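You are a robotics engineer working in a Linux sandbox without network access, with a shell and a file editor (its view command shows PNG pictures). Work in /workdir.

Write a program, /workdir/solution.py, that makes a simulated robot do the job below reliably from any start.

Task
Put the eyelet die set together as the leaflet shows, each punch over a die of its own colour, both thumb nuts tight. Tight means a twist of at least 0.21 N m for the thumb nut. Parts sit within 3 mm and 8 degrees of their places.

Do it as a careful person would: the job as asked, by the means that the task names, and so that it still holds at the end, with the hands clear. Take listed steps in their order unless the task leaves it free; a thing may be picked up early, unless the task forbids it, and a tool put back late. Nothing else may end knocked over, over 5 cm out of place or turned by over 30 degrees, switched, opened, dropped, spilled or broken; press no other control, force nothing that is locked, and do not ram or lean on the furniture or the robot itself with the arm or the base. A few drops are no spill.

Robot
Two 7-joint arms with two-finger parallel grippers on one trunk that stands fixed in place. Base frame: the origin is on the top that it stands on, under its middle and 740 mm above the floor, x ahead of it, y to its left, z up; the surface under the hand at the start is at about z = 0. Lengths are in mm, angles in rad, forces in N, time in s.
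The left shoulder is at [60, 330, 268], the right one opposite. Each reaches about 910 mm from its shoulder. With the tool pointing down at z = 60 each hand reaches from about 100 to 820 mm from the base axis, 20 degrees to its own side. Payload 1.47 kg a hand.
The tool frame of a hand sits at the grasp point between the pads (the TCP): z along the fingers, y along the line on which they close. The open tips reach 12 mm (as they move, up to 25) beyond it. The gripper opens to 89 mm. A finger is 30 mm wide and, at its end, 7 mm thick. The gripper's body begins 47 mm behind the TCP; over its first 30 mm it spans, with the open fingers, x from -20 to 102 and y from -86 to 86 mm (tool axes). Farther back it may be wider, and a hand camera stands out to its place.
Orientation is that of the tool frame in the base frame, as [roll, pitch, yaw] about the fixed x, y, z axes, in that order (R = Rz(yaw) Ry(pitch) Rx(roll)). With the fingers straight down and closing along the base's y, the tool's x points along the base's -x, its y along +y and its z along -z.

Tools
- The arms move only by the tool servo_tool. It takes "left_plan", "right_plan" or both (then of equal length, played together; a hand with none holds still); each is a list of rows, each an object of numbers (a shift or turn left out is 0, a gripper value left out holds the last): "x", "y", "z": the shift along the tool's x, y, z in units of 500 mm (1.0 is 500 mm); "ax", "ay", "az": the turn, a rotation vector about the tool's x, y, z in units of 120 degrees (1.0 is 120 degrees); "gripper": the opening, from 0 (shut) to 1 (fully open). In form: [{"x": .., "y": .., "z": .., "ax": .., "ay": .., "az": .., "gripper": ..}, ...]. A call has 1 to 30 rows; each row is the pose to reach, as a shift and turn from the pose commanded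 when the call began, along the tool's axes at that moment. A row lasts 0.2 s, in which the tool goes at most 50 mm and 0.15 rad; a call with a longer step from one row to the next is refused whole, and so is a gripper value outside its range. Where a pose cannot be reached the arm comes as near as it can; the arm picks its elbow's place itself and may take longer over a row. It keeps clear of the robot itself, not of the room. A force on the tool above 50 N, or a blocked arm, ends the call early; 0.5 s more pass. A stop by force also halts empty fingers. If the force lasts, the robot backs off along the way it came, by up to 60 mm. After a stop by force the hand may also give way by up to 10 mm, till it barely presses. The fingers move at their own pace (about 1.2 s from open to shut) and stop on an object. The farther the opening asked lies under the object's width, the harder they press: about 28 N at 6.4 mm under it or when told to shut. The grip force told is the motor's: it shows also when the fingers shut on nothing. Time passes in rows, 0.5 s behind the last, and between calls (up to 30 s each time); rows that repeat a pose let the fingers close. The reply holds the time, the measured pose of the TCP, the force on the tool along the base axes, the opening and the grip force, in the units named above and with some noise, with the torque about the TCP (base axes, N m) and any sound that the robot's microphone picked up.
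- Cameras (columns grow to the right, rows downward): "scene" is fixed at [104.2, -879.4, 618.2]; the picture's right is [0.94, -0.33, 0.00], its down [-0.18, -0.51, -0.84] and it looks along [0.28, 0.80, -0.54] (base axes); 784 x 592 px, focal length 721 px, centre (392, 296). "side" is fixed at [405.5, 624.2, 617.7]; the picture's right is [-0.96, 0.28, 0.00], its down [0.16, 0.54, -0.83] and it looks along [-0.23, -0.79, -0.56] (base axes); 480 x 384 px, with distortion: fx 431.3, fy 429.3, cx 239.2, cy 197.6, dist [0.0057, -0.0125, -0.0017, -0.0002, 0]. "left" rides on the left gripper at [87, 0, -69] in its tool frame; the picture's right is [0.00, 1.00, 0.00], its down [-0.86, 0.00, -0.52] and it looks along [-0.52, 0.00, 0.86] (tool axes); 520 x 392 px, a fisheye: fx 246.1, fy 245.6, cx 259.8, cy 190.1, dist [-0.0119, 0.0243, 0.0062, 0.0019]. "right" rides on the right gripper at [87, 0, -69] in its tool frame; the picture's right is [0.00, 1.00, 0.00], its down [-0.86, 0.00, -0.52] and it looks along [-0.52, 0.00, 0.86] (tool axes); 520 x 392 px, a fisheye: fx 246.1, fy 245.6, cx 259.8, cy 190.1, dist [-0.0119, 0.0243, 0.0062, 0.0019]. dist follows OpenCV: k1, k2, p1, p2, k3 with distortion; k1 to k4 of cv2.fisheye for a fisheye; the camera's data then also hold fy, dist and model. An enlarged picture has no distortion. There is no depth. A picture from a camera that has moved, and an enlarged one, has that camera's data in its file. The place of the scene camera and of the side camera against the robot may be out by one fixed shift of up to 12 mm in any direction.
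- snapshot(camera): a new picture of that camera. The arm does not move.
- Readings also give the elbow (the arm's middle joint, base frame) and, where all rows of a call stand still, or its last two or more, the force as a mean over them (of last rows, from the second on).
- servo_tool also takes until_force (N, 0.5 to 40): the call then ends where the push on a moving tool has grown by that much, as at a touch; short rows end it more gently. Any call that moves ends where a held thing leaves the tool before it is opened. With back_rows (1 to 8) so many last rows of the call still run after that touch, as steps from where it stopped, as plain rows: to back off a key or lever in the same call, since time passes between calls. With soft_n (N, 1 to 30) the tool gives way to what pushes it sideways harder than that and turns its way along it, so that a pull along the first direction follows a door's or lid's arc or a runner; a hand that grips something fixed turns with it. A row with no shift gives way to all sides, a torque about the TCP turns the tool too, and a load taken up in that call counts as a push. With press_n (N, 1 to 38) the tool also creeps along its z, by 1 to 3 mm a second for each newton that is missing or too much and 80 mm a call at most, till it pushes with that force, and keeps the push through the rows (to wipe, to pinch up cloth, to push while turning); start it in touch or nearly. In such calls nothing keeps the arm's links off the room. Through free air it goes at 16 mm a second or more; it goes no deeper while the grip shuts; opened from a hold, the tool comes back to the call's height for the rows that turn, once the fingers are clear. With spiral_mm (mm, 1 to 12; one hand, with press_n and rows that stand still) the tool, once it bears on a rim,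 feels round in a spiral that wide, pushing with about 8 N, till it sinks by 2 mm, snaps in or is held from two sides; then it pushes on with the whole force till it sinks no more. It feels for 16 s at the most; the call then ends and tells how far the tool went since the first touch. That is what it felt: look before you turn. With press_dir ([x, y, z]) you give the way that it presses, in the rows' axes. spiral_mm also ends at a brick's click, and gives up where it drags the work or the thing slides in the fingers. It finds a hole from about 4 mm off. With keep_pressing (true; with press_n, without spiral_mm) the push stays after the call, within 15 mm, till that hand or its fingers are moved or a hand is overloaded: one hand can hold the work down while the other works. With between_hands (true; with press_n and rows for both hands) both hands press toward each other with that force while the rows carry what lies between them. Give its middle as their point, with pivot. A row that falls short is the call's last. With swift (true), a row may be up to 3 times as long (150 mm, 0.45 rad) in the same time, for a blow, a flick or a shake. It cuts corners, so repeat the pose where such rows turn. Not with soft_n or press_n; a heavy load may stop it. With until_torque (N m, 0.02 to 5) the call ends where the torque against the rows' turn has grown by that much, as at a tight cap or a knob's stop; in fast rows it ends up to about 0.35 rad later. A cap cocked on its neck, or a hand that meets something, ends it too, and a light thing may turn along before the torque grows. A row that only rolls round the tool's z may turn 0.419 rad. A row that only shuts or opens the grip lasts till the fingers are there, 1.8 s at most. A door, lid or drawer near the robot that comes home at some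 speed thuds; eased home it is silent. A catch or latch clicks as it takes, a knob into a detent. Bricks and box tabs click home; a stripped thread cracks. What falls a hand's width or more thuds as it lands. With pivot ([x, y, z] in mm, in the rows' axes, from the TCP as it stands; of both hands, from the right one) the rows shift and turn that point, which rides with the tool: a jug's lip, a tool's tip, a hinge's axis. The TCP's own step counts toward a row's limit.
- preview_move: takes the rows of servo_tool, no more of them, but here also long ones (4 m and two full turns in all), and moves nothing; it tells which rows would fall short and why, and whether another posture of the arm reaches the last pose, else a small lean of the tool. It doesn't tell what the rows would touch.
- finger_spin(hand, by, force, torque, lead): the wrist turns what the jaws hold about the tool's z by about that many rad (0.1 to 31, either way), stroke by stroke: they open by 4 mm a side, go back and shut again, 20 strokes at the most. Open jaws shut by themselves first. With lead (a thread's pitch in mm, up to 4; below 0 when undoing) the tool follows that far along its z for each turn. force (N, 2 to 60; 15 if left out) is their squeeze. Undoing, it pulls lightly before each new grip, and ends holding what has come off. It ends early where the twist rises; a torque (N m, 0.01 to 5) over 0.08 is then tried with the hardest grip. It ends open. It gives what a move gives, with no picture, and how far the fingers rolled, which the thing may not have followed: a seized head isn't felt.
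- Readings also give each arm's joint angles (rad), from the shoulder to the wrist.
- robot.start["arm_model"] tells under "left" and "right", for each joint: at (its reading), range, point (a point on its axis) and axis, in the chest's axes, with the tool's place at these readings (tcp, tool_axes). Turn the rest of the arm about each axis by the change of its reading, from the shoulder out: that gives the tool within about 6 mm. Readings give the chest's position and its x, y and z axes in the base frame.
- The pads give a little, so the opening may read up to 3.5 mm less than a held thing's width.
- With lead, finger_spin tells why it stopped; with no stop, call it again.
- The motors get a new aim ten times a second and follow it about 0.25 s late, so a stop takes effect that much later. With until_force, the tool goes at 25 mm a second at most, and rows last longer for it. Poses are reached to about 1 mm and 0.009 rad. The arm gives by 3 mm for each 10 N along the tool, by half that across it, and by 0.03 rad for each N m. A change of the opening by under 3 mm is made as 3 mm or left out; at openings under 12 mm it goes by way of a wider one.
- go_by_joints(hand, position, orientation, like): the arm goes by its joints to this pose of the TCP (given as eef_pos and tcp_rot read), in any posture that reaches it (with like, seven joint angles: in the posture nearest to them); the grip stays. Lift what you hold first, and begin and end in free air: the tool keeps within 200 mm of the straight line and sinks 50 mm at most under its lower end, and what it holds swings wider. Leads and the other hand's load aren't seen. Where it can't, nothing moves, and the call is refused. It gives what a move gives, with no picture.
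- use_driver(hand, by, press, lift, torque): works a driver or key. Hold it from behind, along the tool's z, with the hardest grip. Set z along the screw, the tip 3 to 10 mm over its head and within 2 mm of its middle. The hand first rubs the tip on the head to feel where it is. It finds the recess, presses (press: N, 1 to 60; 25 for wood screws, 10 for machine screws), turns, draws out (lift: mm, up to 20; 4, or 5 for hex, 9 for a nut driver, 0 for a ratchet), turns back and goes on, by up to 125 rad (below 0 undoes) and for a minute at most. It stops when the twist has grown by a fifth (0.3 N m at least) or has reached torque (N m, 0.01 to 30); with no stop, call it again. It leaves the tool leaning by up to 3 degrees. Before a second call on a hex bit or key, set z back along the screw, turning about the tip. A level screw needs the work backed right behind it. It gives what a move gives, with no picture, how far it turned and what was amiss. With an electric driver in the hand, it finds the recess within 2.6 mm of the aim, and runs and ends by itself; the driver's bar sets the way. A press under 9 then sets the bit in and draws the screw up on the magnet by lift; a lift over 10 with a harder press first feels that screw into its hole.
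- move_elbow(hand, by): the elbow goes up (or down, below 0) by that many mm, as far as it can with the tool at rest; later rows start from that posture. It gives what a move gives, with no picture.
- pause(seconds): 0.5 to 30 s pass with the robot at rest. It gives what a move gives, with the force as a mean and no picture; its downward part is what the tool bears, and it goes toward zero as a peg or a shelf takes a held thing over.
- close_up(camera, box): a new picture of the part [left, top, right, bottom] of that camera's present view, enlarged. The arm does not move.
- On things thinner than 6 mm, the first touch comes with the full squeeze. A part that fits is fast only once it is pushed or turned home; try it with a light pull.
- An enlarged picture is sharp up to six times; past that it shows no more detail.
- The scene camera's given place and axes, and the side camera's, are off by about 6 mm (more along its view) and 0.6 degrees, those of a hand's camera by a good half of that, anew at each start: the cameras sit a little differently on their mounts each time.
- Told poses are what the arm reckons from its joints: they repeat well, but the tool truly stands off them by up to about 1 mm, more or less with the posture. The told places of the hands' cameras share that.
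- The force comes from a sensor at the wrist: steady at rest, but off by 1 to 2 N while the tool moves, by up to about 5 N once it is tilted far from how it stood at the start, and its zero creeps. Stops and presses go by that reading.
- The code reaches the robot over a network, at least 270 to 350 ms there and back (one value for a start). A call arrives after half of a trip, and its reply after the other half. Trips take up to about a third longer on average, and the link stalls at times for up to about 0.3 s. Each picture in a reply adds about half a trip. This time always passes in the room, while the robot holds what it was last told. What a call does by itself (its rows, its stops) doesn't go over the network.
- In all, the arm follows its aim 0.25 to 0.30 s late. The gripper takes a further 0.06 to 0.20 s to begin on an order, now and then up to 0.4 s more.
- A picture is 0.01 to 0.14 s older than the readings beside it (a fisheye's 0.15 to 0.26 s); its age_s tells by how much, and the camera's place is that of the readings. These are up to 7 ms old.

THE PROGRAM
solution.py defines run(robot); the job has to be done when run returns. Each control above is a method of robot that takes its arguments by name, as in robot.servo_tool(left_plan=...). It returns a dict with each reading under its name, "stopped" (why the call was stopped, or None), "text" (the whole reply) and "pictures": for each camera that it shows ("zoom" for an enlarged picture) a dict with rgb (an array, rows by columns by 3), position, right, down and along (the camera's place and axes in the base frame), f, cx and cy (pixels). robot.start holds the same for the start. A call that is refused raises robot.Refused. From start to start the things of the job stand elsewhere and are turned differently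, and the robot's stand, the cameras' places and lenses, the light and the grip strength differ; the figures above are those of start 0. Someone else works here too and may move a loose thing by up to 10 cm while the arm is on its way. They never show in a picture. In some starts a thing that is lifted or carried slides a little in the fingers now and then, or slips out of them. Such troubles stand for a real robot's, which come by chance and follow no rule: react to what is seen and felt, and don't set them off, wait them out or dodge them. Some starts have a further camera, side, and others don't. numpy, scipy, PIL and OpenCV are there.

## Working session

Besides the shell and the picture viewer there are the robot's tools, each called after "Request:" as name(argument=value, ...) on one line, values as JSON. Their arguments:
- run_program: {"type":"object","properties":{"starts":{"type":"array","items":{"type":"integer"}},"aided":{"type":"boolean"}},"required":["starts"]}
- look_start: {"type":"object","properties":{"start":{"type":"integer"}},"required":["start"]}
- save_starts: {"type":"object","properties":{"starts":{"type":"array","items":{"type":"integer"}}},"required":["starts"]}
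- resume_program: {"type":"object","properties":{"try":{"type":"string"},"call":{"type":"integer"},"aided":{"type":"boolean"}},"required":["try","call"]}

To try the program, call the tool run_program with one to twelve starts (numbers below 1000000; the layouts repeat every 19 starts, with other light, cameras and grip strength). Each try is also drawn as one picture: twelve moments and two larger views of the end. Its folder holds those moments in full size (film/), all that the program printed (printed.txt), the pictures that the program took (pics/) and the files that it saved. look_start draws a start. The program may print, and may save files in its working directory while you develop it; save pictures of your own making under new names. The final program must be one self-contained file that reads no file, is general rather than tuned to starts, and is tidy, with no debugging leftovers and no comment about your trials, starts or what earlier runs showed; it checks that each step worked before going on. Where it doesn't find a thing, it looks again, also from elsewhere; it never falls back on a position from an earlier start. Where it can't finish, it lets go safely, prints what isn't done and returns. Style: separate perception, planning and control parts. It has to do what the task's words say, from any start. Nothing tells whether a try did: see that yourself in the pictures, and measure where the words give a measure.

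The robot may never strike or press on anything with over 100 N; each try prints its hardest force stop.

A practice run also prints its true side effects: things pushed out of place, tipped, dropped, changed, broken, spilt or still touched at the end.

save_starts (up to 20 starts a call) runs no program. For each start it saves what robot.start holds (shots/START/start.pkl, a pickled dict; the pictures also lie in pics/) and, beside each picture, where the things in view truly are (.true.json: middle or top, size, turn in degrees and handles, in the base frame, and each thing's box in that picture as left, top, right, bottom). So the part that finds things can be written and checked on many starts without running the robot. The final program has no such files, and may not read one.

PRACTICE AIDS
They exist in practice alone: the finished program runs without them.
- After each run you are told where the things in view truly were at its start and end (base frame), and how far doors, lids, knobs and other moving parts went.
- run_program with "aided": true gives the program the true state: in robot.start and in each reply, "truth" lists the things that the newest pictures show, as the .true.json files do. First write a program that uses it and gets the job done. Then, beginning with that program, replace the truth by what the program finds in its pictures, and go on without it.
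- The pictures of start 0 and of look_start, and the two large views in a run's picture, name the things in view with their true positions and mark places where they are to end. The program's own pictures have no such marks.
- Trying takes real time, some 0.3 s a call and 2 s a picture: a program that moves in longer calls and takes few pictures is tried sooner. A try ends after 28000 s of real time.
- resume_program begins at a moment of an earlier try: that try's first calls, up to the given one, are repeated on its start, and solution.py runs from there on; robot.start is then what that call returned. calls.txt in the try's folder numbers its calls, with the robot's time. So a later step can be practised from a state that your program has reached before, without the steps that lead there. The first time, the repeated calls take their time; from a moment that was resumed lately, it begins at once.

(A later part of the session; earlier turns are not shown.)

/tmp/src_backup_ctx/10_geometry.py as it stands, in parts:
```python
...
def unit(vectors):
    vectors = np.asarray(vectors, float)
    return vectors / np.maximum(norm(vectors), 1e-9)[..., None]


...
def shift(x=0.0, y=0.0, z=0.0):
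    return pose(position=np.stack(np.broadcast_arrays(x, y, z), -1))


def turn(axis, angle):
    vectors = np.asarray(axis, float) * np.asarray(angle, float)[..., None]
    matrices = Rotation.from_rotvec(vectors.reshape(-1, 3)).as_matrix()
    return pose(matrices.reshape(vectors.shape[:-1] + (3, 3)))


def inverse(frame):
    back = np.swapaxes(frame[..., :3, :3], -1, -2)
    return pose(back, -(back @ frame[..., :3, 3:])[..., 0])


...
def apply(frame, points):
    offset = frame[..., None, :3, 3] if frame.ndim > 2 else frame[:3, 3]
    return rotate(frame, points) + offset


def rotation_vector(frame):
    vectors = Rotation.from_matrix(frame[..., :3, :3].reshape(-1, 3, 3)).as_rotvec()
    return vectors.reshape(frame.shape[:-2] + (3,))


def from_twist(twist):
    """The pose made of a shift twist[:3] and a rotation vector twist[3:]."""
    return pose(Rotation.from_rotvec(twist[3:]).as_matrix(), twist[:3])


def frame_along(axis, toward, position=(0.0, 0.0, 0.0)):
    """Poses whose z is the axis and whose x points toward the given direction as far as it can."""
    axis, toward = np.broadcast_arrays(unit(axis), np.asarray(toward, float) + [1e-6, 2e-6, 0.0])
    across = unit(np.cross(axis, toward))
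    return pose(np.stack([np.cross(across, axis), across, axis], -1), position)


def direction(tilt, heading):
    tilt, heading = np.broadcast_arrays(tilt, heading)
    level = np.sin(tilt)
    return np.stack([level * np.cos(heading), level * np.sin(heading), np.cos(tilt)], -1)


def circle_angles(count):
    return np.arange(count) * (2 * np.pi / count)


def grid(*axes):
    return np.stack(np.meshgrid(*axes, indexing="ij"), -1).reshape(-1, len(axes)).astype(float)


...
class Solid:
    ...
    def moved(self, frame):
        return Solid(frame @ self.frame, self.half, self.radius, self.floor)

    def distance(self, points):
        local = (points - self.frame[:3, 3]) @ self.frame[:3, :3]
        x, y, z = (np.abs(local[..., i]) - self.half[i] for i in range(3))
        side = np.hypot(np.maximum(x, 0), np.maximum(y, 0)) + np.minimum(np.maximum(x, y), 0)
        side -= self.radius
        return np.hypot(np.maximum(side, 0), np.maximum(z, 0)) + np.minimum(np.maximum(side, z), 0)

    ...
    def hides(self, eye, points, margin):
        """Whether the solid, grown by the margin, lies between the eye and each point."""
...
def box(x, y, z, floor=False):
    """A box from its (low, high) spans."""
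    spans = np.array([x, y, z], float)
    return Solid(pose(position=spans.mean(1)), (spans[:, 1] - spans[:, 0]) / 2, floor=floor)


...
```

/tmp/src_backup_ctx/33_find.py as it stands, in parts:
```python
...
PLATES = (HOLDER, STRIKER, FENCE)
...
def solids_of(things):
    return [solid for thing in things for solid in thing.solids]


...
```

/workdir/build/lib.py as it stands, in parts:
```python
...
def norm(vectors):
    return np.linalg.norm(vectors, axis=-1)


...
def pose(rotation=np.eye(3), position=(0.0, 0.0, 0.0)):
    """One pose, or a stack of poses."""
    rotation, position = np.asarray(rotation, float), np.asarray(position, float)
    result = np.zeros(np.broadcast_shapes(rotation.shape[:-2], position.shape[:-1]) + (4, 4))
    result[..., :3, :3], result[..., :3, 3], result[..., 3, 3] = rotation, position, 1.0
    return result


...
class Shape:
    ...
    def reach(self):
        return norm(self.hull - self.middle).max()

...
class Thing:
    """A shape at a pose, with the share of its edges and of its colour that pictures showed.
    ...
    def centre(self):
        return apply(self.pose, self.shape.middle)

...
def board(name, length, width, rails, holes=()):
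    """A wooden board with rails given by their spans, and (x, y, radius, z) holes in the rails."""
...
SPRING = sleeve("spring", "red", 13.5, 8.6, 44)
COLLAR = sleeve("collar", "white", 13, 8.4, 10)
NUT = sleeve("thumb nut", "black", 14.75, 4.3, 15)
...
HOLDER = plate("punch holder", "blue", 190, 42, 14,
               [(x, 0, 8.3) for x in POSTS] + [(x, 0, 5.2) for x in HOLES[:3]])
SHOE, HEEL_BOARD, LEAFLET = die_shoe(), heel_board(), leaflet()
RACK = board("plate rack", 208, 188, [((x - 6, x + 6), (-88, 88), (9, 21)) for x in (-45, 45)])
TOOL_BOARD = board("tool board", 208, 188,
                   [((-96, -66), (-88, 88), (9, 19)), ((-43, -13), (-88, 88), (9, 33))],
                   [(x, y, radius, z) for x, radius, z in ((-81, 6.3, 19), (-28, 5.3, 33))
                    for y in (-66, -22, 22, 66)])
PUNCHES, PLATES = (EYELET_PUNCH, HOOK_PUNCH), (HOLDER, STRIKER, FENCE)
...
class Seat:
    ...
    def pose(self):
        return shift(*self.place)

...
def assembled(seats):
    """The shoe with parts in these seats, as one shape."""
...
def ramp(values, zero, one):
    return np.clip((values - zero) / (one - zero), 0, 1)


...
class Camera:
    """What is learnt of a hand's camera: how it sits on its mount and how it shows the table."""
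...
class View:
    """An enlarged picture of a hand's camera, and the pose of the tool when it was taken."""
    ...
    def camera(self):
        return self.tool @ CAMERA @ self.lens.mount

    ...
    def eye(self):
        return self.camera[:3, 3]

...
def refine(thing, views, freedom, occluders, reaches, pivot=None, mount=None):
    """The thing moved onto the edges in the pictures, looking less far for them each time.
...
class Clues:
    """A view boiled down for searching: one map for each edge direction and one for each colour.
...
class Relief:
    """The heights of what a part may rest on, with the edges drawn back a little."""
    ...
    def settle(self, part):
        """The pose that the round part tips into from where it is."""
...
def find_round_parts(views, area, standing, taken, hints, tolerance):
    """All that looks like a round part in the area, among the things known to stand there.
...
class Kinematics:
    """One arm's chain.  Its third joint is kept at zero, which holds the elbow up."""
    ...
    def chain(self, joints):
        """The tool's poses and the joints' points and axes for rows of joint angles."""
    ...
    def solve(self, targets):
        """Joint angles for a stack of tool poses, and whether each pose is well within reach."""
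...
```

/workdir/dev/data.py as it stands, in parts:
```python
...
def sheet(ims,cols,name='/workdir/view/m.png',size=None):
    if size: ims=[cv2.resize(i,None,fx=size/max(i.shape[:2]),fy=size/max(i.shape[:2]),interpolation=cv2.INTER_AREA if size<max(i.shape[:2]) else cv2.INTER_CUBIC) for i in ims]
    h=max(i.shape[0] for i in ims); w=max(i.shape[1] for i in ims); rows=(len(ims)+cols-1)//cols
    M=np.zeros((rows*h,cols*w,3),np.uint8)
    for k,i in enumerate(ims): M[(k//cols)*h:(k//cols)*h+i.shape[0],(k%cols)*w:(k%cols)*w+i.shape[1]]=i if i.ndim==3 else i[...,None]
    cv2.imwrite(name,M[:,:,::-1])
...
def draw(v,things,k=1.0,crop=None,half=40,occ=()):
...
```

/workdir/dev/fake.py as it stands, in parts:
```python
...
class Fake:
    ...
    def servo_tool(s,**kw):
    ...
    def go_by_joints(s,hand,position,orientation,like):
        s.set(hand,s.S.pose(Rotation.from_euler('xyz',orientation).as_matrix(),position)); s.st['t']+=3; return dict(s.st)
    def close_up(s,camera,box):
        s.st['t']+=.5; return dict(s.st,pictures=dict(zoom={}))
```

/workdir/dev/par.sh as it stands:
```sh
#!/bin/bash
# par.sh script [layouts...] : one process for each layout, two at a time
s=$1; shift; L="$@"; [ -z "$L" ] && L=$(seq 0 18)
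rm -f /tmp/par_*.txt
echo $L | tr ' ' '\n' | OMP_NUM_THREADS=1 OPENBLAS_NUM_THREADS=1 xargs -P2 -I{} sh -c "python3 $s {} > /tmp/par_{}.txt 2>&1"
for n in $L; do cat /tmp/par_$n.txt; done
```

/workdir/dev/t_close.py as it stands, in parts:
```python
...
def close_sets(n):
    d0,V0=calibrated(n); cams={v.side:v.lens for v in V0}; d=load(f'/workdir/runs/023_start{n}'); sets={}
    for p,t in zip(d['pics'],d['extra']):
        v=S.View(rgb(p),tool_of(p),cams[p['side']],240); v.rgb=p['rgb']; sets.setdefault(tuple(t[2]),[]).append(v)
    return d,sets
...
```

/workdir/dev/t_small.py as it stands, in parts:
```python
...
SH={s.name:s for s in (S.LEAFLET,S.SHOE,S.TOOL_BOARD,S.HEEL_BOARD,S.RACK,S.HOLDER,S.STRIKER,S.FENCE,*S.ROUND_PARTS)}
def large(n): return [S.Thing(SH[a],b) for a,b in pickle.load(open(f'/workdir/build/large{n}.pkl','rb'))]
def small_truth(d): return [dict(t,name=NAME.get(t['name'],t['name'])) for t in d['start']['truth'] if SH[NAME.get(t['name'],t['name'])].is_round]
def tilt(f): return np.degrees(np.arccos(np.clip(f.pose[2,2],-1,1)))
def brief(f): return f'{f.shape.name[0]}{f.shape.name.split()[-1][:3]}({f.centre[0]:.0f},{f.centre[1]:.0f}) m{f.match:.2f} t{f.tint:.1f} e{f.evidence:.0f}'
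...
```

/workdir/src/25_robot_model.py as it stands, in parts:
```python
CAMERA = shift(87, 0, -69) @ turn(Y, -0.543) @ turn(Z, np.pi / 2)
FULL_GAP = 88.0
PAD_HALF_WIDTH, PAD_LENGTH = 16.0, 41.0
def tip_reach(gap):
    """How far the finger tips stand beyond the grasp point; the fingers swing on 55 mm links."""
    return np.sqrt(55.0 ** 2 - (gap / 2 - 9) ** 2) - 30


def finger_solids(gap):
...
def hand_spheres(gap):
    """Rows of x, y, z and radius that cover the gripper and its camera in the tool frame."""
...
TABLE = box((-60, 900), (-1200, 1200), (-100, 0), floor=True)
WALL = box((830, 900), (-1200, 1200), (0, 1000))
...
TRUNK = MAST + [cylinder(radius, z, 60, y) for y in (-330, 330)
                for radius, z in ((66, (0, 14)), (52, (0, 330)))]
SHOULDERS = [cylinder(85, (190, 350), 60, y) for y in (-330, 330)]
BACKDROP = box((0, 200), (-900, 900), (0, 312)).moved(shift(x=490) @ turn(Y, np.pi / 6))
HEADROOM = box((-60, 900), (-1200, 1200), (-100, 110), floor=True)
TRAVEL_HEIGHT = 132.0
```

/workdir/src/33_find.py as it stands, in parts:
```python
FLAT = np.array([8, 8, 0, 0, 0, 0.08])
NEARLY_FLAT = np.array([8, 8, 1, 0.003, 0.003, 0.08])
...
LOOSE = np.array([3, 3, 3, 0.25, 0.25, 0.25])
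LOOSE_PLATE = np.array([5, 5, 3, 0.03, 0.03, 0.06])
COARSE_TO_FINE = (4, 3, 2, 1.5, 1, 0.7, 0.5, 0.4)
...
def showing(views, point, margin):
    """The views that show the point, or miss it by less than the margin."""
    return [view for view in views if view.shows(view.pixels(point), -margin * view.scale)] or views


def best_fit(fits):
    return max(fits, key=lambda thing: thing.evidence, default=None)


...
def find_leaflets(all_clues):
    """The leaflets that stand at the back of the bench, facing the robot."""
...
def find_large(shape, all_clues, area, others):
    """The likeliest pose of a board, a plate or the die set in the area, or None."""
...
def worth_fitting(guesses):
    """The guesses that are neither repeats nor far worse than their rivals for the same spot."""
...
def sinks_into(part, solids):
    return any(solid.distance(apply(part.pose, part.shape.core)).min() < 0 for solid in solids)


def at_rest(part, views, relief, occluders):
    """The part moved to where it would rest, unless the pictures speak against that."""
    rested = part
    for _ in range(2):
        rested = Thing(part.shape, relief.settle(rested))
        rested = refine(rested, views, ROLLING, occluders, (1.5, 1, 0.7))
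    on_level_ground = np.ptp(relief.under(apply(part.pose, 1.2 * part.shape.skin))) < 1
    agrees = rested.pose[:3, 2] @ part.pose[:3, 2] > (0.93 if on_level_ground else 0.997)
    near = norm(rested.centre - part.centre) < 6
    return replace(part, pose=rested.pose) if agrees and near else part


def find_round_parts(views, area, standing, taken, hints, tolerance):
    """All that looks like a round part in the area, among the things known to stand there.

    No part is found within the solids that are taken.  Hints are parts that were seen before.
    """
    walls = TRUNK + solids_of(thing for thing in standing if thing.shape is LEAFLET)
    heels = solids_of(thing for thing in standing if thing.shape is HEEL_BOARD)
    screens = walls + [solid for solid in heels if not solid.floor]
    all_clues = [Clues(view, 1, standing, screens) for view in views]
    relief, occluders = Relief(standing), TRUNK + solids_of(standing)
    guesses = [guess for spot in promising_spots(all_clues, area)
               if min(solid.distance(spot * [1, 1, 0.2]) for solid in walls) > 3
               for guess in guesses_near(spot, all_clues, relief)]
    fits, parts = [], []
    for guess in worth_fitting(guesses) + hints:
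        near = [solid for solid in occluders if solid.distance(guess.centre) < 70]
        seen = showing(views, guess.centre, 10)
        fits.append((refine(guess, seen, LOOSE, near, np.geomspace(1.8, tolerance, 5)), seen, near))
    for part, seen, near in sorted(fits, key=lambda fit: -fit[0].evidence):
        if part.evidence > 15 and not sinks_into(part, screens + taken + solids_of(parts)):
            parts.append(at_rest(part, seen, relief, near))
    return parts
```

```bash
cd /workdir/dev && cat > /tmp/t.py <<'E'
import sys; sys.path.insert(0,'/workdir/dev')
from t_close import *
d,sets=close_sets(2); L=large(2)
c=min(sets,key=lambda c:S.norm(np.array(c)-[291,216,22])); vs=sets[c]; c=np.array(c)
F=S.find_round_parts(vs,((c[0]-40,c[0]+40),(c[1]-40,c[1]+40)),L,[],[],0.5)
for f in F: print(brief(f),f.pose[:3,2],f.centre)
print([t for t in d['start']['truth'] if t['name']=='die spring'])
sheet([draw(v,F[:1],420,c,45) for v in vs],3)
E
python3 /tmp/t.py
```

```text
sspr(291,209) m0.38 t0.9 e73 [-0.04 -1.   -0.07] [290.95 208.89  22.63]
[{'name': 'die spring', 'centre': [71.0, 53.0, 22.0], 'size': [27.0, 27.0, 44.0], 'yaw': -178.0, 'tilt': 0, 'foot_top_z': [0.0, 44.0]}, {'name': 'die spring', 'centre': [291.0, 216.0, 22.0], 'size': [27.0, 27.0, 44.0], 'yaw': 179.0, 'tilt': 89, 'foot_top_z': [5.0, 39.0]}]
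```

View /workdir/view/m.png

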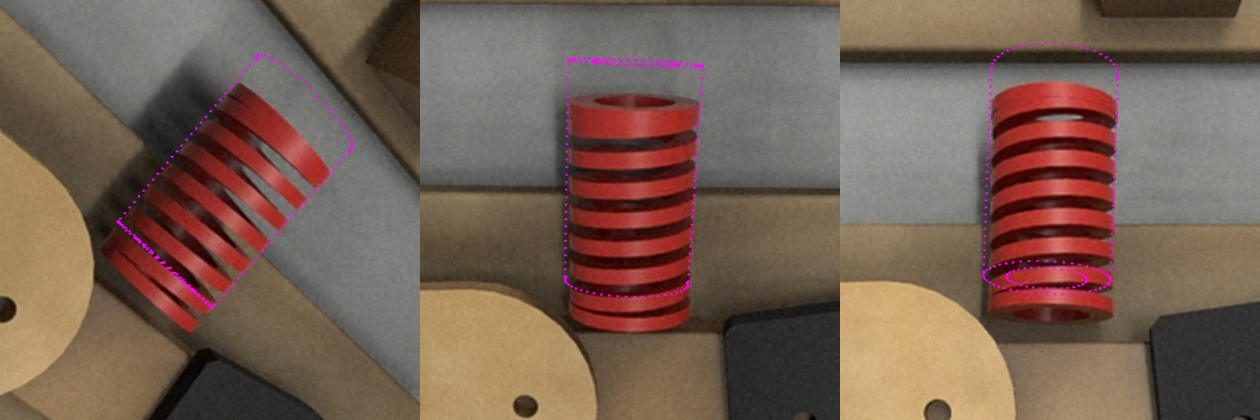

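```bash
cd /workdir && python3 - <<'E'
p='/workdir/src/33_find.py'; s=open(p).read()
old=s[s.index("    fits, parts = [], []\n"):]
new='''
    def evidence_for(guess):
        return showing(views, guess.centre, 10), near_solids(occluders, guess.centre, 70)

    def fitted(guess):
        seen, near = evidence_for(guess)
        return refine(guess, seen, LOOSE, near, np.geomspace(1.8, tolerance, 5))

    parts = []
    for part in sorted(map(fitted, worth_fitting(guesses) + hints), key=lambda fit: -fit.evidence):
        if part.evidence > 15 and not sinks_into(part, screens + taken + solids_of(parts)):
            if part.shape is SPRING:  # its coils are easily taken for its ends
                part = best_fit(fitted(Thing(SPRING, part.pose @ shift(z=z))) for z in (-6, 0, 6))
            parts.append(at_rest(part, relief, *evidence_for(part)))
    return parts
'''
s=s.replace(old,new).replace("def at_rest(part, views, relief, occluders):","def at_rest(part, relief, views, occluders):")
s=s.replace("def evidence_for(guess):","def surroundings(guess):").replace("evidence_for(","surroundings(")
open(p,'w').write(s)
p='/workdir/src/10_geometry.py'; s=open(p).read()
s+='''

def near_solids(solids, point, distance):
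    return [solid for solid in solids if solid.distance(point) < distance]


def square_around(point, half_width):
    return [(middle - half_width, middle + half_width) for middle in point[:2]]


def lies_within(point, area):
    return all(low <= value <= high for value, (low, high) in zip(point, area))


def levelled(frame):
    """The pose set down flat on the table."""
    return frame_along(Z, frame[:3, 0], frame[:3, 3] * [1, 1, 0])
'''
s=s.replace('''    """Poses whose z is the axis and whose x points toward the given direction as far as it can."""''','''    """Poses whose z is the axis and whose x points as nearly as it can the given way."""''')
open(p,'w').write(s)
E
cat > src/34_bench.py <<'E'
def is_convincing(part):
    return part.match > 0.38 and part.evidence > 45


class Bench:
    """What is known of the things on the bench, and of how far the die set has got."""

    AREA = ((20, 640), (-660, 480))

    def __init__(self):
        self.leaflets, self.boards, self.parts = [], [], []
        self.shoe, self.filled = None, ()

    @property
    def die_set(self):
        return Thing(assembled(self.filled), self.shoe)

    @property
    def standing(self):
        """All that is larger than a round part."""
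        plates = [part for part in self.parts if not part.shape.is_round]
        return self.leaflets + self.boards + [self.die_set] * (self.shoe is not None) + plates

    @property
    def border(self):
        """The y at which the things of the job next door begin."""
        heels = [board.centre[1] + 95 for board in self.boards if board.shape is HEEL_BOARD]
        return min(heels, default=self.AREA[1][1])

    def obstacles(self, without=None):
        """All that the arm has to keep clear of."""
        things = self.standing + [part for part in self.parts
                                  if part.shape.is_round and part.evidence > 35]
        solids = solids_of(thing for thing in things
                           if thing is not without and thing.shape is not LEAFLET)
        solids += [replace(solid, half=solid.half + [3, 10, 3])
                   for solid in solids_of(self.leaflets)] or [BACKDROP]
        next_door = box((150, 900), (self.border, 1200), (0, 100))
        return [TABLE, WALL, *TRUNK, *SHOULDERS, next_door] + solids

    def best_part(self, shape):
        return best_fit(part for part in self.parts if part.shape is shape)

    def forget(self, part):
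        self.parts = [other for other in self.parts if other is not part]

    def find_die_set(self, views, area):
        """Look for the die set in the area; returns whether it is there."""
        all_clues = [Clues(view, 3, screens=TRUNK) for view in views]
        found = find_large(assembled(self.filled), all_clues, area, [])
        if found:
            self.shoe = found.pose
        return found is not None

    def take_stock(self, views):
        """Find everything anew in a survey of the whole bench."""
        all_clues = [Clues(view, 3, screens=TRUNK) for view in views]
        self.leaflets, self.boards, self.parts = find_leaflets(all_clues), [], []
        for shape in (TOOL_BOARD, HEEL_BOARD, *PLATES, RACK):
            self.add_large(shape, all_clues, self.AREA)
        self.update_round_parts(views, self.AREA, 1.0)

    def add_large(self, shape, all_clues, area):
        if all(seat.shape is not shape for seat in self.filled):
            found = find_large(shape, all_clues, area, self.standing)
            if found:
                (self.parts if shape in PLATES else self.boards).append(found)

    def update(self, views, point, half_width, tolerance, plates=()):
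        """Find anew what lies around the point, these plates among it."""
        area = square_around(point, half_width)
        self.parts = [part for part in self.parts if part.shape not in plates]
        self.follow_large(views, point, half_width)
        all_clues = [Clues(view, 3, screens=TRUNK) for view in views] if plates else []
        for shape in plates:
            self.add_large(shape, all_clues, area)
        self.update_round_parts(views, area, tolerance)

    def follow_large(self, views, point, half_width):
        """Correct the poses of the large things around the point, even if they were moved."""
        for thing in self.standing:
            if thing.shape is LEAFLET or not near_solids(thing.solids, point, half_width):
                continue
            others = [other for other in self.standing if other.shape is not thing.shape]
            freedom = LOOSE_PLATE if thing.shape in PLATES else FLAT
            fit = refine(thing, views, freedom / 2, solids_of(others), COARSE_TO_FINE[1:-1])
            if fit.match < 0.3 and fit.evidence < -60:
                all_clues = [Clues(view, 3, screens=TRUNK) for view in views]
                area = square_around(thing.centre, 130)
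                fit = find_large(thing.shape, all_clues, area, others) or fit
            if fit.match > 0.3:
                thing.pose = fit.pose
                if thing.shape.name == SHOE.name:
                    self.shoe = fit.pose

    def update_round_parts(self, views, area, tolerance):
        area = area[0], (area[1][0], min(area[1][1], max(self.border, area[1][0] + 10)))
        before = [part for part in self.parts
                  if part.shape.is_round and lies_within(part.centre, area)]
        seated = [Thing(seat.shape, self.shoe @ seat.pose) for seat in self.filled
                  if seat.shape.is_round]
        found = find_round_parts(views, area, self.standing, solids_of(seated), before, tolerance)
        self.parts = [part for part in self.parts if part not in before]
        self.parts += [part for part in found if lies_within(part.centre, area)
                       and not sinks_into(part, solids_of(self.parts))]


def calibrate(camera, die_set, views):
    """Find how the camera sits on its mount from varied views of the die set; returns its fit."""
    camera.mount[:] = np.eye(4)
    reaches = np.repeat(COARSE_TO_FINE, [1, 2, 2, 1, 1, 1, 1, 2])
    return refine(die_set, views, 1.25 * FLAT, TRUNK, reaches, mount=camera.mount)


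def fit_die_set(die_set, views, occluders):
    """The die set as it appears from where the hand is, with the arm's own small errors."""
    guesses = [die_set.pose @ shift(x, y) for x, y in ((0, 0), (5, 5), (5, -5), (-5, 5), (-5, -5))]
    return best_fit(refine(Thing(die_set.shape, guess), views, NEARLY_FLAT, TRUNK + occluders,
                           COARSE_TO_FINE) for guess in guesses)


def fingers_at(tool, gap):
    return [solid.moved(tool) for solid in finger_solids(gap)]


def fit_in_hand(part, view, width, just_gripped):
    """The part between the pads, which keep it from moving in any way but along them.

    When just gripped it is still at its known height; later on it can only have slid up or down.
    """
    tool = view.tool
    in_plane = unit(Z - tool[:3, 1] * tool[2, 1])
    pivot = frame_along(in_plane, np.cross(tool[:3, 1], in_plane), part.centre)
    across, upward = (2.5, 0.5) if just_gripped else (0.6, 1.5)
    freedom = [across, 0.4, upward, 0.015, 0.12, 0.015]
    slides = [(x, 0) for x in (0, -4, 4)] if just_gripped else [(0, z) for z in (0, -4, -8, 4)]
    fits = []
    for (x, z), angle in itertools.product(slides, (0, -0.2, 0.2) if part.shape.is_round else [0]):
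        guess = pivot @ shift(x, 0, z) @ turn(Y, angle) @ inverse(pivot) @ part.pose
        fit = refine(Thing(part.shape, guess), [view], freedom, fingers_at(tool, width),
                     (2, 1.5, 1, 0.7, 0.5, 0.35, 0.3), pivot)
        fits.append(replace(fit, evidence=fit.evidence - 4 * bool(x or z or angle)))
    return best_fit(fits)


def fit_at_seat(die_set, seat, views):
    """The part on its way down to its seat, and how far it is from there.

    The distance counts a tilt by what it means for the part's ends.
    """
    place = die_set.pose @ seat.pose
    heights = np.arange(0, min(seat.depth, 60) + 1, 3.0)
    freedom = [0.6, 0.6, 2, 0.04, 0.04, 0.01]
    fits = [refine(Thing(seat.shape, place @ shift(z=height)), views, freedom, die_set.solids,
                   (1.5, 1, 0.7, 0.5)) for height in heights]
    fits[0].evidence += 5 + 0.1 * abs(fits[0].evidence)
    best = best_fit(fits)
    error = inverse(place) @ best.pose
    return best, norm(apply(error, seat.shape.middle) - seat.shape.middle) + 10 * norm(error[:2, 2])
E
cat > src/41_routes.py <<'E'
class Body:
    """Spheres that move as one, bundled so that far bundles can be skipped."""

    def __init__(self, spheres):
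        self.spheres = spheres
        labels = np.unique(np.round(spheres[:, :3] / 50), axis=0, return_inverse=True)[1].ravel()
        groups = [spheres[labels == label] for label in range(labels.max() + 1)]
        self.bundles = np.stack([np.resize(group[first:first + 12], (12, 4))
                                 for group in groups for first in range(0, len(group), 12)])
        self.centres = self.bundles[..., :3].mean(1)
        spread = norm(self.bundles[..., :3] - self.centres[:, None])
        self.extents = (spread + self.bundles[..., 3]).max(1)

    def clearance(self, frames, solids, enough):
        """The free distance to the solids in each of the frames, counted up to what is enough."""
        centres = apply(frames, self.centres)
        least = np.full(len(frames), float(enough))
        for solid in solids:
            near = solid.distance(centres) - self.extents < least[:, None]
            frame, bundle = np.nonzero(near & (least[:, None] > 0))
            if len(frame):
                spheres = self.bundles[bundle]
                gaps = solid.distance(apply(frames[frame], spheres[..., :3])) - spheres[..., 3]
                np.minimum.at(least, frame, gaps.min(1))
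        return least

    def lifted(self, frame, height=TRAVEL_HEIGHT):
        """The frame raised until the lowest point is at the height."""
        lowest = np.min(apply(frame, self.spheres[:, :3])[:, 2] - self.spheres[:, 3])
        return shift(z=max(0.0, height - lowest)) @ frame


@functools.lru_cache(maxsize=None)
def hand_body(gap):
    return Body(hand_spheres(gap))


def between(start, end, step, step_angle):
    """Poses on the straight way from start to end, without the start."""
    change = inverse(start) @ end
    twist = np.r_[change[:3, 3], rotation_vector(change)]
    count = int(max(norm(twist[:3]) / step, norm(twist[3:]) / step_angle)) + 1
    return [start @ from_twist(twist * (index + 1) / count) for index in range(count)]


def forearm_clearance(arm, joints, solids):
    _, points, _ = arm.kinematics.chain(joints)
    spheres = np.concatenate([np.linspace(points[:, 3], points[:, 4], 6, axis=1)[:, 1:],
                              points[:, 6:] + 0.5 * (points[:, 4:5] - points[:, 6:])], 1)
    return np.min([solid.distance(spheres).min(1) for solid in solids], 0) - 50


def effort(joints, other):
    """About how many seconds it takes to go from one posture to another."""
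    return norm((joints - other) * [2.0, 1.5, 0.0, 1.5, 1.0, 1.0, 1.0])


def postures(arm, tools, solids):
    """Joint angles for the tool poses, and a cost for each, counted like seconds.

    The cost is infinite out of reach.  It is high where the arm is folded up, stretched out or
    rolled to its end, and near poses that have led to trouble.
    """
    if not len(tools):
        return np.zeros((0, 7)), np.zeros(0)
    joints, reached = arm.kinematics.solve(tools)
    folded = np.maximum(-0.9 - joints[:, 1], 0) + np.maximum(joints[:, 3] - 2.9, 0)
    stretched = np.maximum(1.0 - joints[:, 3], 0)
    costs = 10 * (folded + stretched) + 5 * np.maximum(np.abs(joints[:, 6]) - 2.2, 0)
    for troubled in arm.troubles:
        change = inverse(troubled) @ tools
        costs += 12 * ((norm(change[:, :3, 3]) < 25) & (norm(rotation_vector(change)) < 0.35))
    return joints, np.where(reached & (forearm_clearance(arm, joints, solids) > 8), costs, np.inf)


@dataclass
class Route:
    postures: np.ndarray
    tools: np.ndarray
    clearance: float


def detours(start, goal, body):
    """Lists of stops between two poses: none, higher up, and by the middle of the bench."""
    yield []
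    for height in (170, 240):
        yield [body.lifted(start, height), body.lifted(goal, height)]
    for x, facing in itertools.product((330, 260, 400), (goal, start)):
        hub = frame_along(-Z, facing[:3, 0], (x, 0.25 * (start[1, 3] + goal[1, 3]), 270))
        yield [hub]
        yield [body.lifted(start, 200), hub, body.lifted(goal, 200)]
        yield [shift(x=80) @ start, hub, shift(x=80) @ goal]


def plan_route(arm, goal, body, solids, margin=12.0):
    """A clear way through joint space to the goal, high above the loose parts, or None."""
    solids = solids + [HEADROOM]
    least = min(margin, body.clearance(np.stack([arm.pose, goal]), solids, 60).min() - 2)
    for stops in detours(arm.pose, goal, body):
        joints, reached = arm.kinematics.solve(np.stack(stops + [goal]))
        corners = np.vstack([arm.joints, joints[reached]])
        if not reached[-1]:
            return None
        steps = np.vstack([np.linspace(a, b, int(np.abs(b - a).max() / 0.03) + 2)[1:]
                           for a, b in zip(corners, corners[1:])])
        tools = arm.kinematics.chain(steps)[0]
        free = body.clearance(tools, solids, 60).min()
        if free > least and forearm_clearance(arm, steps, solids).min() > -5:
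            tools[-1] = goal
            return Route(corners[1:], tools, free)
    return None


def camera_poses(target, distance, tilts):
    """Tool poses that show the target above the fingers, and the directions they look from."""
    sights = np.vstack([direction(tilt, circle_angles(8 if tilt else 1)) for tilt in tilts])
    sights = np.repeat(sights, 16, axis=0)
    rolls = direction(np.pi / 2, np.resize(circle_angles(16), len(sights)))
    eyes = frame_along(-sights, rolls, target + distance * sights)
    return eyes @ inverse(shift(*CAMERA[:3, 3]) @ turn(Y, -0.245)), sights


def plan_looks(arm, target, distance, count, solids, body, varied=False):
    """Tool poses for pictures of the target from well separated directions, in a handy order.

    Varied pictures also differ in the turn of the hand.
    """
    tools, sights = camera_poses(target, distance, (0.0, 0.24, 0.48, 0.7))
    usable = body.clearance(tools, solids + [HEADROOM], 25) > 18
    for solid in solids:
        if not solid.floor and solid.distance(target) > 12:
            usable &= ~solid.hides(target, target + distance * sights, 8.0)
    tools, sights = tools[usable], sights[usable]
    joints, costs = postures(arm, tools, solids)
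    slant = np.arccos(sights[:, 2])
    costs += 6 * slant if count == 1 else 8 * np.maximum(slant - 0.5, 0)
    chosen, posture = [], arm.joints
    while len(chosen) < count and np.isfinite(costs).any():
        best = np.argmin(costs + effort(joints, posture))
        chosen.append(tools[best])
        posture = joints[best]
        costs[sights @ sights[best] > np.cos(0.44)] = np.inf
        if varied:
            costs[np.abs(joints[:, 6] - posture[6]) < 0.9] = np.inf
    return chosen
E
cat > src/42_grasps.py <<'E'
@dataclass(eq=False)
class Grip:
    """A part's pose in the tool frame, the width between the pads, and a cost for weakness."""

    shape: Shape
    held: np.ndarray
    width: float
    cost: float = 0.0
    fits_seat: bool = True

    @functools.cached_property
    def load(self):
        skin = apply(self.held, self.shape.skin)
        return Body(np.c_[skin, np.zeros(len(skin))])

    @functools.cached_property
    def body(self):
        return Body(np.vstack([hand_spheres(self.width), self.load.spheres]))


def side_grips(shape):
    """Grips across the part, with its axis leaning in the plane of the pads."""
    low, high = shape.grip_span
    tip = tip_reach(shape.grip_width)
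    contact = np.outer(np.arange(low + 0.25, high, 0.5), Z)
    anchors = {(low + high) / 2, max((low + high) / 2, high - 8)}
    leans = [0, 15, 30, 40, 50, 60, 75, 90, 105, 120, 135] if shape.is_round else [0]
    leans = sorted({sign * lean for lean in leans for sign in (-1, 1)})
    for anchor, lean, x, depth in itertools.product(sorted(anchors), leans, (0, -5, 5, -10, 10),
                                                    (2, 3.3, 5, 8, 12)):
        held = (shift(x, 0, tip - depth) @ turn(Y, np.radians(lean)) @ turn(X, np.pi)
                @ shift(z=-anchor))
        points = apply(held, contact)
        inside = np.minimum(PAD_HALF_WIDTH - 1 - np.abs(points[:, 0]), tip - points[:, 2])
        hold = 0.5 * ramp(inside, 1, 4).sum()
        if hold > 4.4:
            weakness = max(0.0, 1 - hold / min(high - low - 2.5, 18))
            cost = 10 * weakness + 0.15 * abs(x) + 0.06 * abs(lean) + 0.05 * depth
            yield Grip(shape, held, shape.grip_width, cost, shape is not NUT or lean == 0)


def end_grips(shape):
    """Grips on the two faces of a round part's thickest piece, for parts in a tight spot."""
    low, high = shape.grip_span
    radii = shape.profile[:, 0]
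    neck = radii[radii < radii.max()].max(initial=0)
    depth = -(neck + 1.3) if neck else 3.0
    if radii.max() + depth > 2.5:
        for angle, x in itertools.product((-np.pi / 2, np.pi / 2), (0, -5, 5, -10, 10)):
            held = (shift(x, 0, tip_reach(high - low) - depth) @ turn(X, angle)
                    @ shift(z=-(low + high) / 2))
            yield Grip(shape, held, high - low, 20 + 0.3 * abs(x), False)


@functools.lru_cache(maxsize=None)
def grips_for(shape):
    """All the ways to hold a part, the best first."""
    grips = list(side_grips(shape))
    if shape.is_round:
        grips += end_grips(shape)
    elif shape is HOLDER:
        grips += [replace(grip, held=grip.held @ turn(Z, np.pi)) for grip in grips]
    return sorted(grips, key=lambda grip: grip.cost)


def alike_poses(shape, frame):
    """The poses in which the part cannot be told from itself in this one."""
    if not shape.is_round:
        return frame @ turn(Z, circle_angles(1 if shape is HOLDER else 2))
    axis = frame[:3, 2]
    toward = Z if abs(axis[2]) < 0.995 else frame[:3, 0]
    frames = frame_along(axis, toward, frame[:3, 3]) @ turn(Z, circle_angles(24))
    if shape.has_equal_ends:
        return np.vstack([frames, frames @ shift(z=shape.height) @ turn(X, np.pi)])
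    return frames


@dataclass
class Goals:
    """Poses in which a part may be let go, with the height it then falls and a cost for that."""

    places: np.ndarray
    drops: np.ndarray
    costs: np.ndarray

    @classmethod
    def above(cls, places, drops):
        lifted = np.vstack([shift(z=drop) @ places for drop in drops])
        return cls(lifted, np.repeat(drops, len(places)),
                   np.repeat(1.5 * np.arange(len(drops)), len(places)))


@dataclass
class Visit:
    """The hand at a low pose with its fingers open by the gap, and its way to travel height."""

    way: list
    gap: float
    drop: float
    cost: float

    @property
    def tool(self):
        return self.way[0]

    @property
    def hover(self):
        return self.way[-1]


def ways_up(tool, body, may_slant):
    """Ways from a low pose to travel height: straight up, or first back along the fingers."""
    yield [tool, body.lifted(tool)]
    for back in (60, 130) if may_slant else ():
        free = shift(z=15) @ tool
        out = free @ shift(z=-back)
        yield [tool, free, out, body.lifted(out)]


def way_is_clear(arm, way, grip, gap, solids, least):
    """Whether the open hand, and the part in the closed one, can go along the way."""
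    tools = np.stack([tool for a, b in zip(way, way[1:]) for tool in between(a, b, 9.0, 1.0)])
    untouched = [solid for solid in near_solids(solids, tools[0, :3, 3], 250)
                 if grip.load.clearance(way[0][None], [solid], 4)[0] > 3]
    return (hand_body(gap).clearance(tools, solids, least).min() >= least
            and grip.load.clearance(tools, untouched, 1).min() >= 1
            and np.isfinite(postures(arm, np.stack(way[1:]), solids)[1]).all())


def best_visit(arm, grip, goals, solids, part=None):
    """The best way to let the part go at one of the goals, or to take it if it is handed in."""
    tools = goals.places @ inverse(grip.held)
    index = np.flatnonzero(tools[:, 2, 2] < -0.3)
    index = index[hand_body(grip.width).clearance(tools[index], [TABLE], 1.2) >= 1.2]
    if not len(index):
        return None
    around = near_solids(solids, tools[0, :3, 3], 340)
    index = index[hand_body(grip.width).clearance(tools[index], around, 1.2) >= 1.2]
    least, openings = (2.5, ((14, 0), (8, 1))) if part else (1.5, ((7, 0),))
    options = []
    for opening, surcharge in openings:
        hand, own = hand_body(grip.width + opening), part.solids if part else []
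        free = index[hand.clearance(tools[index], around + own, 1.2) >= 1.2]
        room = hand.clearance(shift(z=4) @ tools[free], around, 5.2)
        options += [(i, grip.width + opening, goals.costs[i] + surcharge + 1.5 * (5.2 - clear))
                    for i, clear in zip(free, room) if clear >= least]
    if not options:
        return None
    index, gaps, costs = map(np.array, zip(*options))
    joints, strain = postures(arm, tools[index], solids)
    costs += strain + 0.3 * effort(joints, arm.joints) + 2 * np.arccos(-tools[index, 2, 2].clip(-1))
    for k in np.argsort(costs)[:min(8, np.isfinite(costs).sum())]:
        for way in ways_up(tools[index[k]], grip.body, part is not None):
            if way_is_clear(arm, way, grip, gaps[k], solids, least):
                return Visit(way, gaps[k], goals.drops[index[k]], costs[k] + 2 * (len(way) - 2))
    return None


@dataclass
class Transfer:
    """How a part is gripped and taken, and where it is put down if it does not go to its seat."""

    grip: Grip
    pick: Visit
    cost: float
    rest: np.ndarray = None


def plan_transfer(arm, part, grips, goals, solids, choices=8):
    """The best of the first few grips that can both take the part and let it go at a goal."""
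    picks, transfers = Goals.above(alike_poses(part.shape, part.pose), [0.0]), []
    for grip in grips:
        if (goals.places @ inverse(grip.held))[:, 2, 2].min() > -0.3:
            continue
        pick = best_visit(arm, grip, picks, solids, part)
        place = pick and best_visit(arm, grip, goals, solids)
        if place:
            transfers.append(Transfer(grip, pick, grip.cost + pick.cost + place.cost))
        if len(transfers) == choices:
            break
    return min(transfers, key=lambda transfer: transfer.cost, default=None)


def plan_stroke(arm, grip, place, solids):
    """For a nut: its pose at the start of the longest clear clockwise turn, and that angle."""
    places = alike_poses(NUT, place)[:24][::-1]
    tools = places @ inverse(grip.held)
    joints, costs = postures(arm, tools, solids)
    clear = hand_body(grip.width + 10).clearance(shift(z=8) @ tools, solids, 5) >= 5
    clear &= np.isfinite(costs) & (np.abs(joints[:, 6]) < 2.5)
    goes_on = clear & np.roll(clear, -1) & (np.abs(np.roll(joints[:, 6], -1) - joints[:, 6]) < 1)
    lengths = [np.argmin(np.roll(goes_on, -first)) for first in range(len(places))]
    return places[np.argmax(lengths)], max(lengths) // 2 * np.pi / 6


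def seat_goals(seat, shoe):
    return Goals.above(alike_poses(seat.shape, shoe @ seat.pose), seat.drops)


def rest_goals(shape, rest):
    return Goals.above(alike_poses(shape, rest), (0.8, 2.5))


def free_spot(arm, shape, solids):
    """A place on the table with room around it, handy for the arm."""
    spots = grid(np.arange(170, 481, 10), np.arange(-300, 301, 10), [10])
    room = np.min([solid.distance(spots) for solid in solids if solid is not TABLE], 0)
    handy = norm(spots[:, :2] - [320, 0.25 * arm.kinematics.shoulder[1]])
    return spots[np.argmax(np.minimum(room, shape.reach + 55) - 0.04 * handy)] * [1, 1, 0]


def resting_poses(shape, spot):
    """How the part may be left on the spot: upright if it stands safely, and else on its side."""
    if not shape.is_round:
        return list(shift(*spot) @ turn(Z, circle_angles(4)))
    upright = [] if shape in PUNCHES else [shift(*spot)]
    if shape in (COLLAR, NUT):
        return upright
    on_side = turn(Y, np.pi / 2) @ shift(*-shape.middle)
    on_side = Relief([]).settle(Thing(shape, on_side))
    return upright + list(shift(*spot) @ turn(Z, circle_angles(8)) @ on_side)


def plan_move(arm, part, seat, bench, stops):
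    """The next transfer of a part that gets to its seat with so many stops on the table at most."""
    shape, solids = part.shape, bench.obstacles(without=part)
    seating = [grip for grip in grips_for(shape) if grip.fits_seat]
    rests = resting_poses(shape, free_spot(arm, shape, solids))

    def onward(thing, stops, choices):
        direct = plan_transfer(arm, thing, seating, seat_goals(seat, bench.shoe), solids, choices)
        for rest in rests[:None if thing is part else 1] if stops and not direct else ():
            first = plan_transfer(arm, thing, grips_for(shape), rest_goals(shape, rest), solids,
                                  choices)
            then = first and onward(Thing(shape, rest), stops - 1, 1)
            if then:
                return replace(first, cost=first.cost + then.cost + 20, rest=rest)
        return direct

    return onward(part, stops, 8)


def plan_lay_down(arm, grip, solids):
    """Where and how the part in the hand can be left on the table, or None."""
    for rest in resting_poses(grip.shape, free_spot(arm, grip.shape, solids)):
        visit = best_visit(arm, grip, rest_goals(grip.shape, rest), solids)
        if visit:
            return rest, visit
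    return None
E
cat > src/50_arm.py <<'E'
# ======================================================================================
# Control
# ======================================================================================

class Setback(Exception):
    """A step did not go as planned; the job takes a new look and tries again."""


def thinned(start, tools, step, step_angle):
    """The indices of as few of the finely spaced poses as keep each step within the limits."""
    kept, last = [], start
    for index, following in enumerate(tools[1:]):
        change = inverse(last) @ following
        if norm(change[:3, 3]) > step or norm(rotation_vector(change)) > step_angle:
            kept.append(index)
            last = tools[index]
    return kept + [len(tools) - 1]


class Arm:
    """One arm with its gripper and its camera."""

    STEP, STEP_ANGLE, ROWS = 45.0, 0.14, 30
    SHIFT_UNIT, TURN_UNIT, GAP_UNIT = 500.0, 2 * np.pi / 3, 88.7
    TOUCH = 6.0

    def __init__(self, robot, side):
        self.robot, self.side = robot, side
        self.kinematics, self.camera = Kinematics(robot.start, side), Camera()
        outward = np.sign(self.kinematics.shoulder[1])
        self.park = frame_along(-Z, [1, outward, 0], (270, 560 * outward, 330))
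        self.grip, self.troubles = None, []
        self.read(robot.start)

    @property
    def body(self):
        return self.grip.body if self.grip else hand_body(FULL_GAP)

    @property
    def holds(self):
        return self.grip is not None and abs(self.gap - self.grip.width) < 3.5

    def read(self, reply):
        def value(name):
            return np.array(reply[f"{self.side}_{name}"], float)

        rotation = Rotation.from_euler("xyz", value("tcp_rot")).as_matrix()
        self.pose, self.joints = pose(rotation, value("eef_pos")), value("joint angles")
        self.gap, self.force, self.moment = value("finger_gap"), value("ft_force"), value("moment")
        return reply["stopped"]

    def send(self, rows, gap=None, **options):
        """One call of the servo.  Returns whether a guard among the options ended it."""
        if gap is not None:
            rows[0]["gripper"] = min(gap / self.GAP_UNIT, 1.0)
        stopped = self.read(self.robot.servo_tool(**{f"{self.side}_plan": rows}, **options))
        if stopped and not (options and "asked" in stopped):
            raise Setback(stopped)
        return bool(stopped)

    def play(self, tools, **options):
        """One row for each pose.  Returns whether a guard ended the motion."""
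        for first in range(0, len(tools), self.ROWS):
            changes = inverse(self.pose) @ np.stack(tools[first:first + self.ROWS])
            twists = np.hstack([changes[:, :3, 3] / self.SHIFT_UNIT,
                                rotation_vector(changes) / self.TURN_UNIT])
            rows = [dict(zip(("x", "y", "z", "ax", "ay", "az"), row)) for row in twists.tolist()]
            if self.send(rows, **options):
                return True
            error = inverse(self.pose) @ tools[first + len(rows) - 1]
            if norm(error[:3, 3]) > 6 or norm(rotation_vector(error)) > 0.05:
                self.troubles.append(tools[-1])
                raise Setback("the arm fell short")
        return False

    def move(self, *targets, step=STEP, **options):
        """Go in straight lines through the targets."""
        return self.play([tool for start, end in zip((self.pose,) + targets, targets)
                          for tool in between(start, end, step, self.STEP_ANGLE)], **options)

    def feel(self, target, step=5.0):
        """Go slowly toward the target; returns whether the hand met something on the way."""
        return self.move(target, step=step, until_force=self.TOUCH)

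    def roll(self, angle, step, **options):
        """Turn about the fingers' axis; returns whether a guard ended the turn."""
        angles = np.linspace(0, angle, int(abs(angle) / step) + 2)[1:]
        return self.send([{"az": a / self.TURN_UNIT} for a in angles.tolist()], **options)

    def set_gap(self, gap):
        self.send([{"x": 0.0}], gap=gap)

    def follow(self, route, gap=None):
        """Go along a planned route; an empty hand with much room makes large turns by joints."""
        turning = np.abs(route.postures[-1] - self.joints)[[2, 6]] > (0.4, 1.2)
        if turning.any() and not self.grip and route.clearance > 50 and len(route.postures) == 1:
            if self.swing(route.tools[-1], route.postures[-1]):
                self.move(route.tools[-1], gap=gap)
                return
        tools = route.tools
        while len(tools):
            stops = thinned(self.pose, tools, self.STEP - 5, self.STEP_ANGLE - 0.01)[:self.ROWS - 4]
            self.move(*tools[stops], gap=gap)
            tools = tools[stops[-1] + 1:]

    def swing(self, tool, posture):
        """Go to the pose by the joints; returns whether the robot would."""
        angles = Rotation.from_matrix(tool[:3, :3]).as_euler("xyz")
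        try:
            stopped = self.read(self.robot.go_by_joints(
                hand=self.side, position=tool[:3, 3].tolist(), orientation=angles.tolist(),
                like=posture.tolist()))
        except self.robot.Refused:
            return False
        if stopped:
            raise Setback(stopped)
        return True

    def view(self, target, half_width):
        """An enlarged picture of the space around the target."""
        lens = self.robot.start["pictures"][self.side]
        sight = apply(inverse(self.pose @ CAMERA), target)
        angle = np.arctan2(norm(sight[:2]), sight[2])
        middle = np.array([lens["cx"], lens["cy"]]) + lens["f"] * angle * unit(sight[:2])
        half = lens["f"] * min(np.arctan2(half_width, norm(sight)), 0.65)
        middle = np.clip(middle, half, np.array(lens["rgb"].shape[1::-1]) - half)
        reply = self.robot.close_up(camera=self.side, box=[*(middle - half), *(middle + half)])
        return View(reply["pictures"]["zoom"], self.pose, self.camera, norm(sight))
E
python3 dev/build.py lib && cat > dev/t_plan.py <<'E'
from t_small import *
import types
def bench_for(n):
    d=load(n); L=large(n); B=S.Bench()
    B.leaflets=[t for t in L if t.shape is S.LEAFLET]; B.boards=[t for t in L if t.shape.colour=='wood']
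    B.shoe=[t for t in L if t.shape is S.SHOE][0].pose; B.parts=[t for t in L if t.shape in S.PLATES]
    F=[S.Thing(SH[a],p,m,t,e) for a,p,m,t,e in pickle.load(open(f'/workdir/build/small{n}.pkl','rb'))]
    import os
    if os.path.exists(f'/workdir/build/close{n}.pkl'):
        B.parts+=[S.Thing(SH[r[4]],r[5],r[6],r[7],r[8]) for r in pickle.load(open(f'/workdir/build/close{n}.pkl','rb'))]
    else:
        for t in small_truth(d): B.parts.append(min(F,key=lambda f:S.norm(f.centre-t['centre'])))
        B.parts+=sorted([f for f in F if f.shape is S.NUT and f.centre[1]<B.border],key=lambda f:-f.evidence)[:2]
    arms=[]
    for s in('right','left'):
        k=S.Kinematics(d['start'],s); a=types.SimpleNamespace(kinematics=k,troubles=[],side=s,joints=k.rest); arms.append(a)
    return B,arms
def desc(m):
    g=m.grip; lean=np.degrees(np.arctan2(-g.held[0,2],-g.held[2,2]))
    return f"c{m.cost:.0f} lean{lean:.0f} g{g.cost:.0f} p{m.pick.cost:.0f} way{len(m.pick.way)} gap+{m.pick.gap-g.width:.0f}"+('' if m.rest is None else f' REST tilt{np.degrees(np.arccos(m.rest[2,2])):.0f}')
if __name__=='__main__':
  for n in map(int,sys.argv[1:]):
    B,arms=bench_for(n); T0=time.time(); out=[]
    for step in S.STEPS:
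        for seat in step:
            p=B.best_part(seat.shape); t0=time.time(); m=None
            if p is None: out.append(f'  missing {seat.shape.name}'); continue
            for stops in (0,2):
                ms=[(S.plan_move(a,p,seat,B,stops),a) for a in arms]; ms=[x for x in ms if x[0]]
                if ms: m,a=min(ms,key=lambda x:x[0].cost); break
            dt=time.time()-t0
            if m is None or m.cost>16 or dt>12: out.append(f"  {seat.shape.name}{seat.place[0]} at({p.centre[0]:.0f},{p.centre[1]:.0f}) tilt{tilt(p):.0f}: {(a.side[0]+' '+desc(m)) if m else 'NONE'} {dt:.0f}s")
            B.forget(p); B.filled+=(seat,)
    print(n,f'{time.time()-T0:.0f}s'); print('\n'.join(out))
E
cd dev && time ./par.sh t_plan.py 0 1 2 3
```

```text
0 61s
  punch holder0 at(351,-315) tilt0: NONE 36s
  eyelet punch-39 at(458,110) tilt81: r c61 lean-180 g20 p3 way2 gap+14 REST tilt81 3s
  eyelet punch-13 at(219,189) tilt81: r c60 lean-180 g20 p2 way2 gap+14 REST tilt81 3s
1 57s
  eyelet die-39 at(81,24) tilt0: l c17 lean30 g3 p6 way4 gap+14 4s
  missing spring
  punch holder0 at(344,-386) tilt0: NONE 15s
  eyelet punch-39 at(345,76) tilt81: r c64 lean-180 g23 p2 way2 gap+14 REST tilt81 11s
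  eyelet punch-13 at(368,30) tilt81: l c17 lean30 g6 p5 way2 gap+14 3s
2 82s
  edge fence0 at(342,-480) tilt1: NONE 6s
  punch holder0 at(309,-349) tilt0: NONE 25s
  eyelet punch-39 at(170,199) tilt81: r c18 lean-60 g5 p1 way2 gap+14 1s
  eyelet punch-13 at(159,-29) tilt81: l c17 lean-40 g7 p2 way2 gap+14 1s
  striker plate0 at(327,-420) tilt1: NONE 5s
3 47s
  punch holder0 at(306,-364) tilt0: NONE 5s
  eyelet punch-39 at(439,4) tilt81: r c16 lean60 g5 p3 way2 gap+14 1s
  striker plate0 at(305,-438) tilt1: NONE 4s
  collar75 at(45,-173) tilt2: NONE 1s
real	2m19.639s
user	4m3.458s
sys	0m0.522s
```

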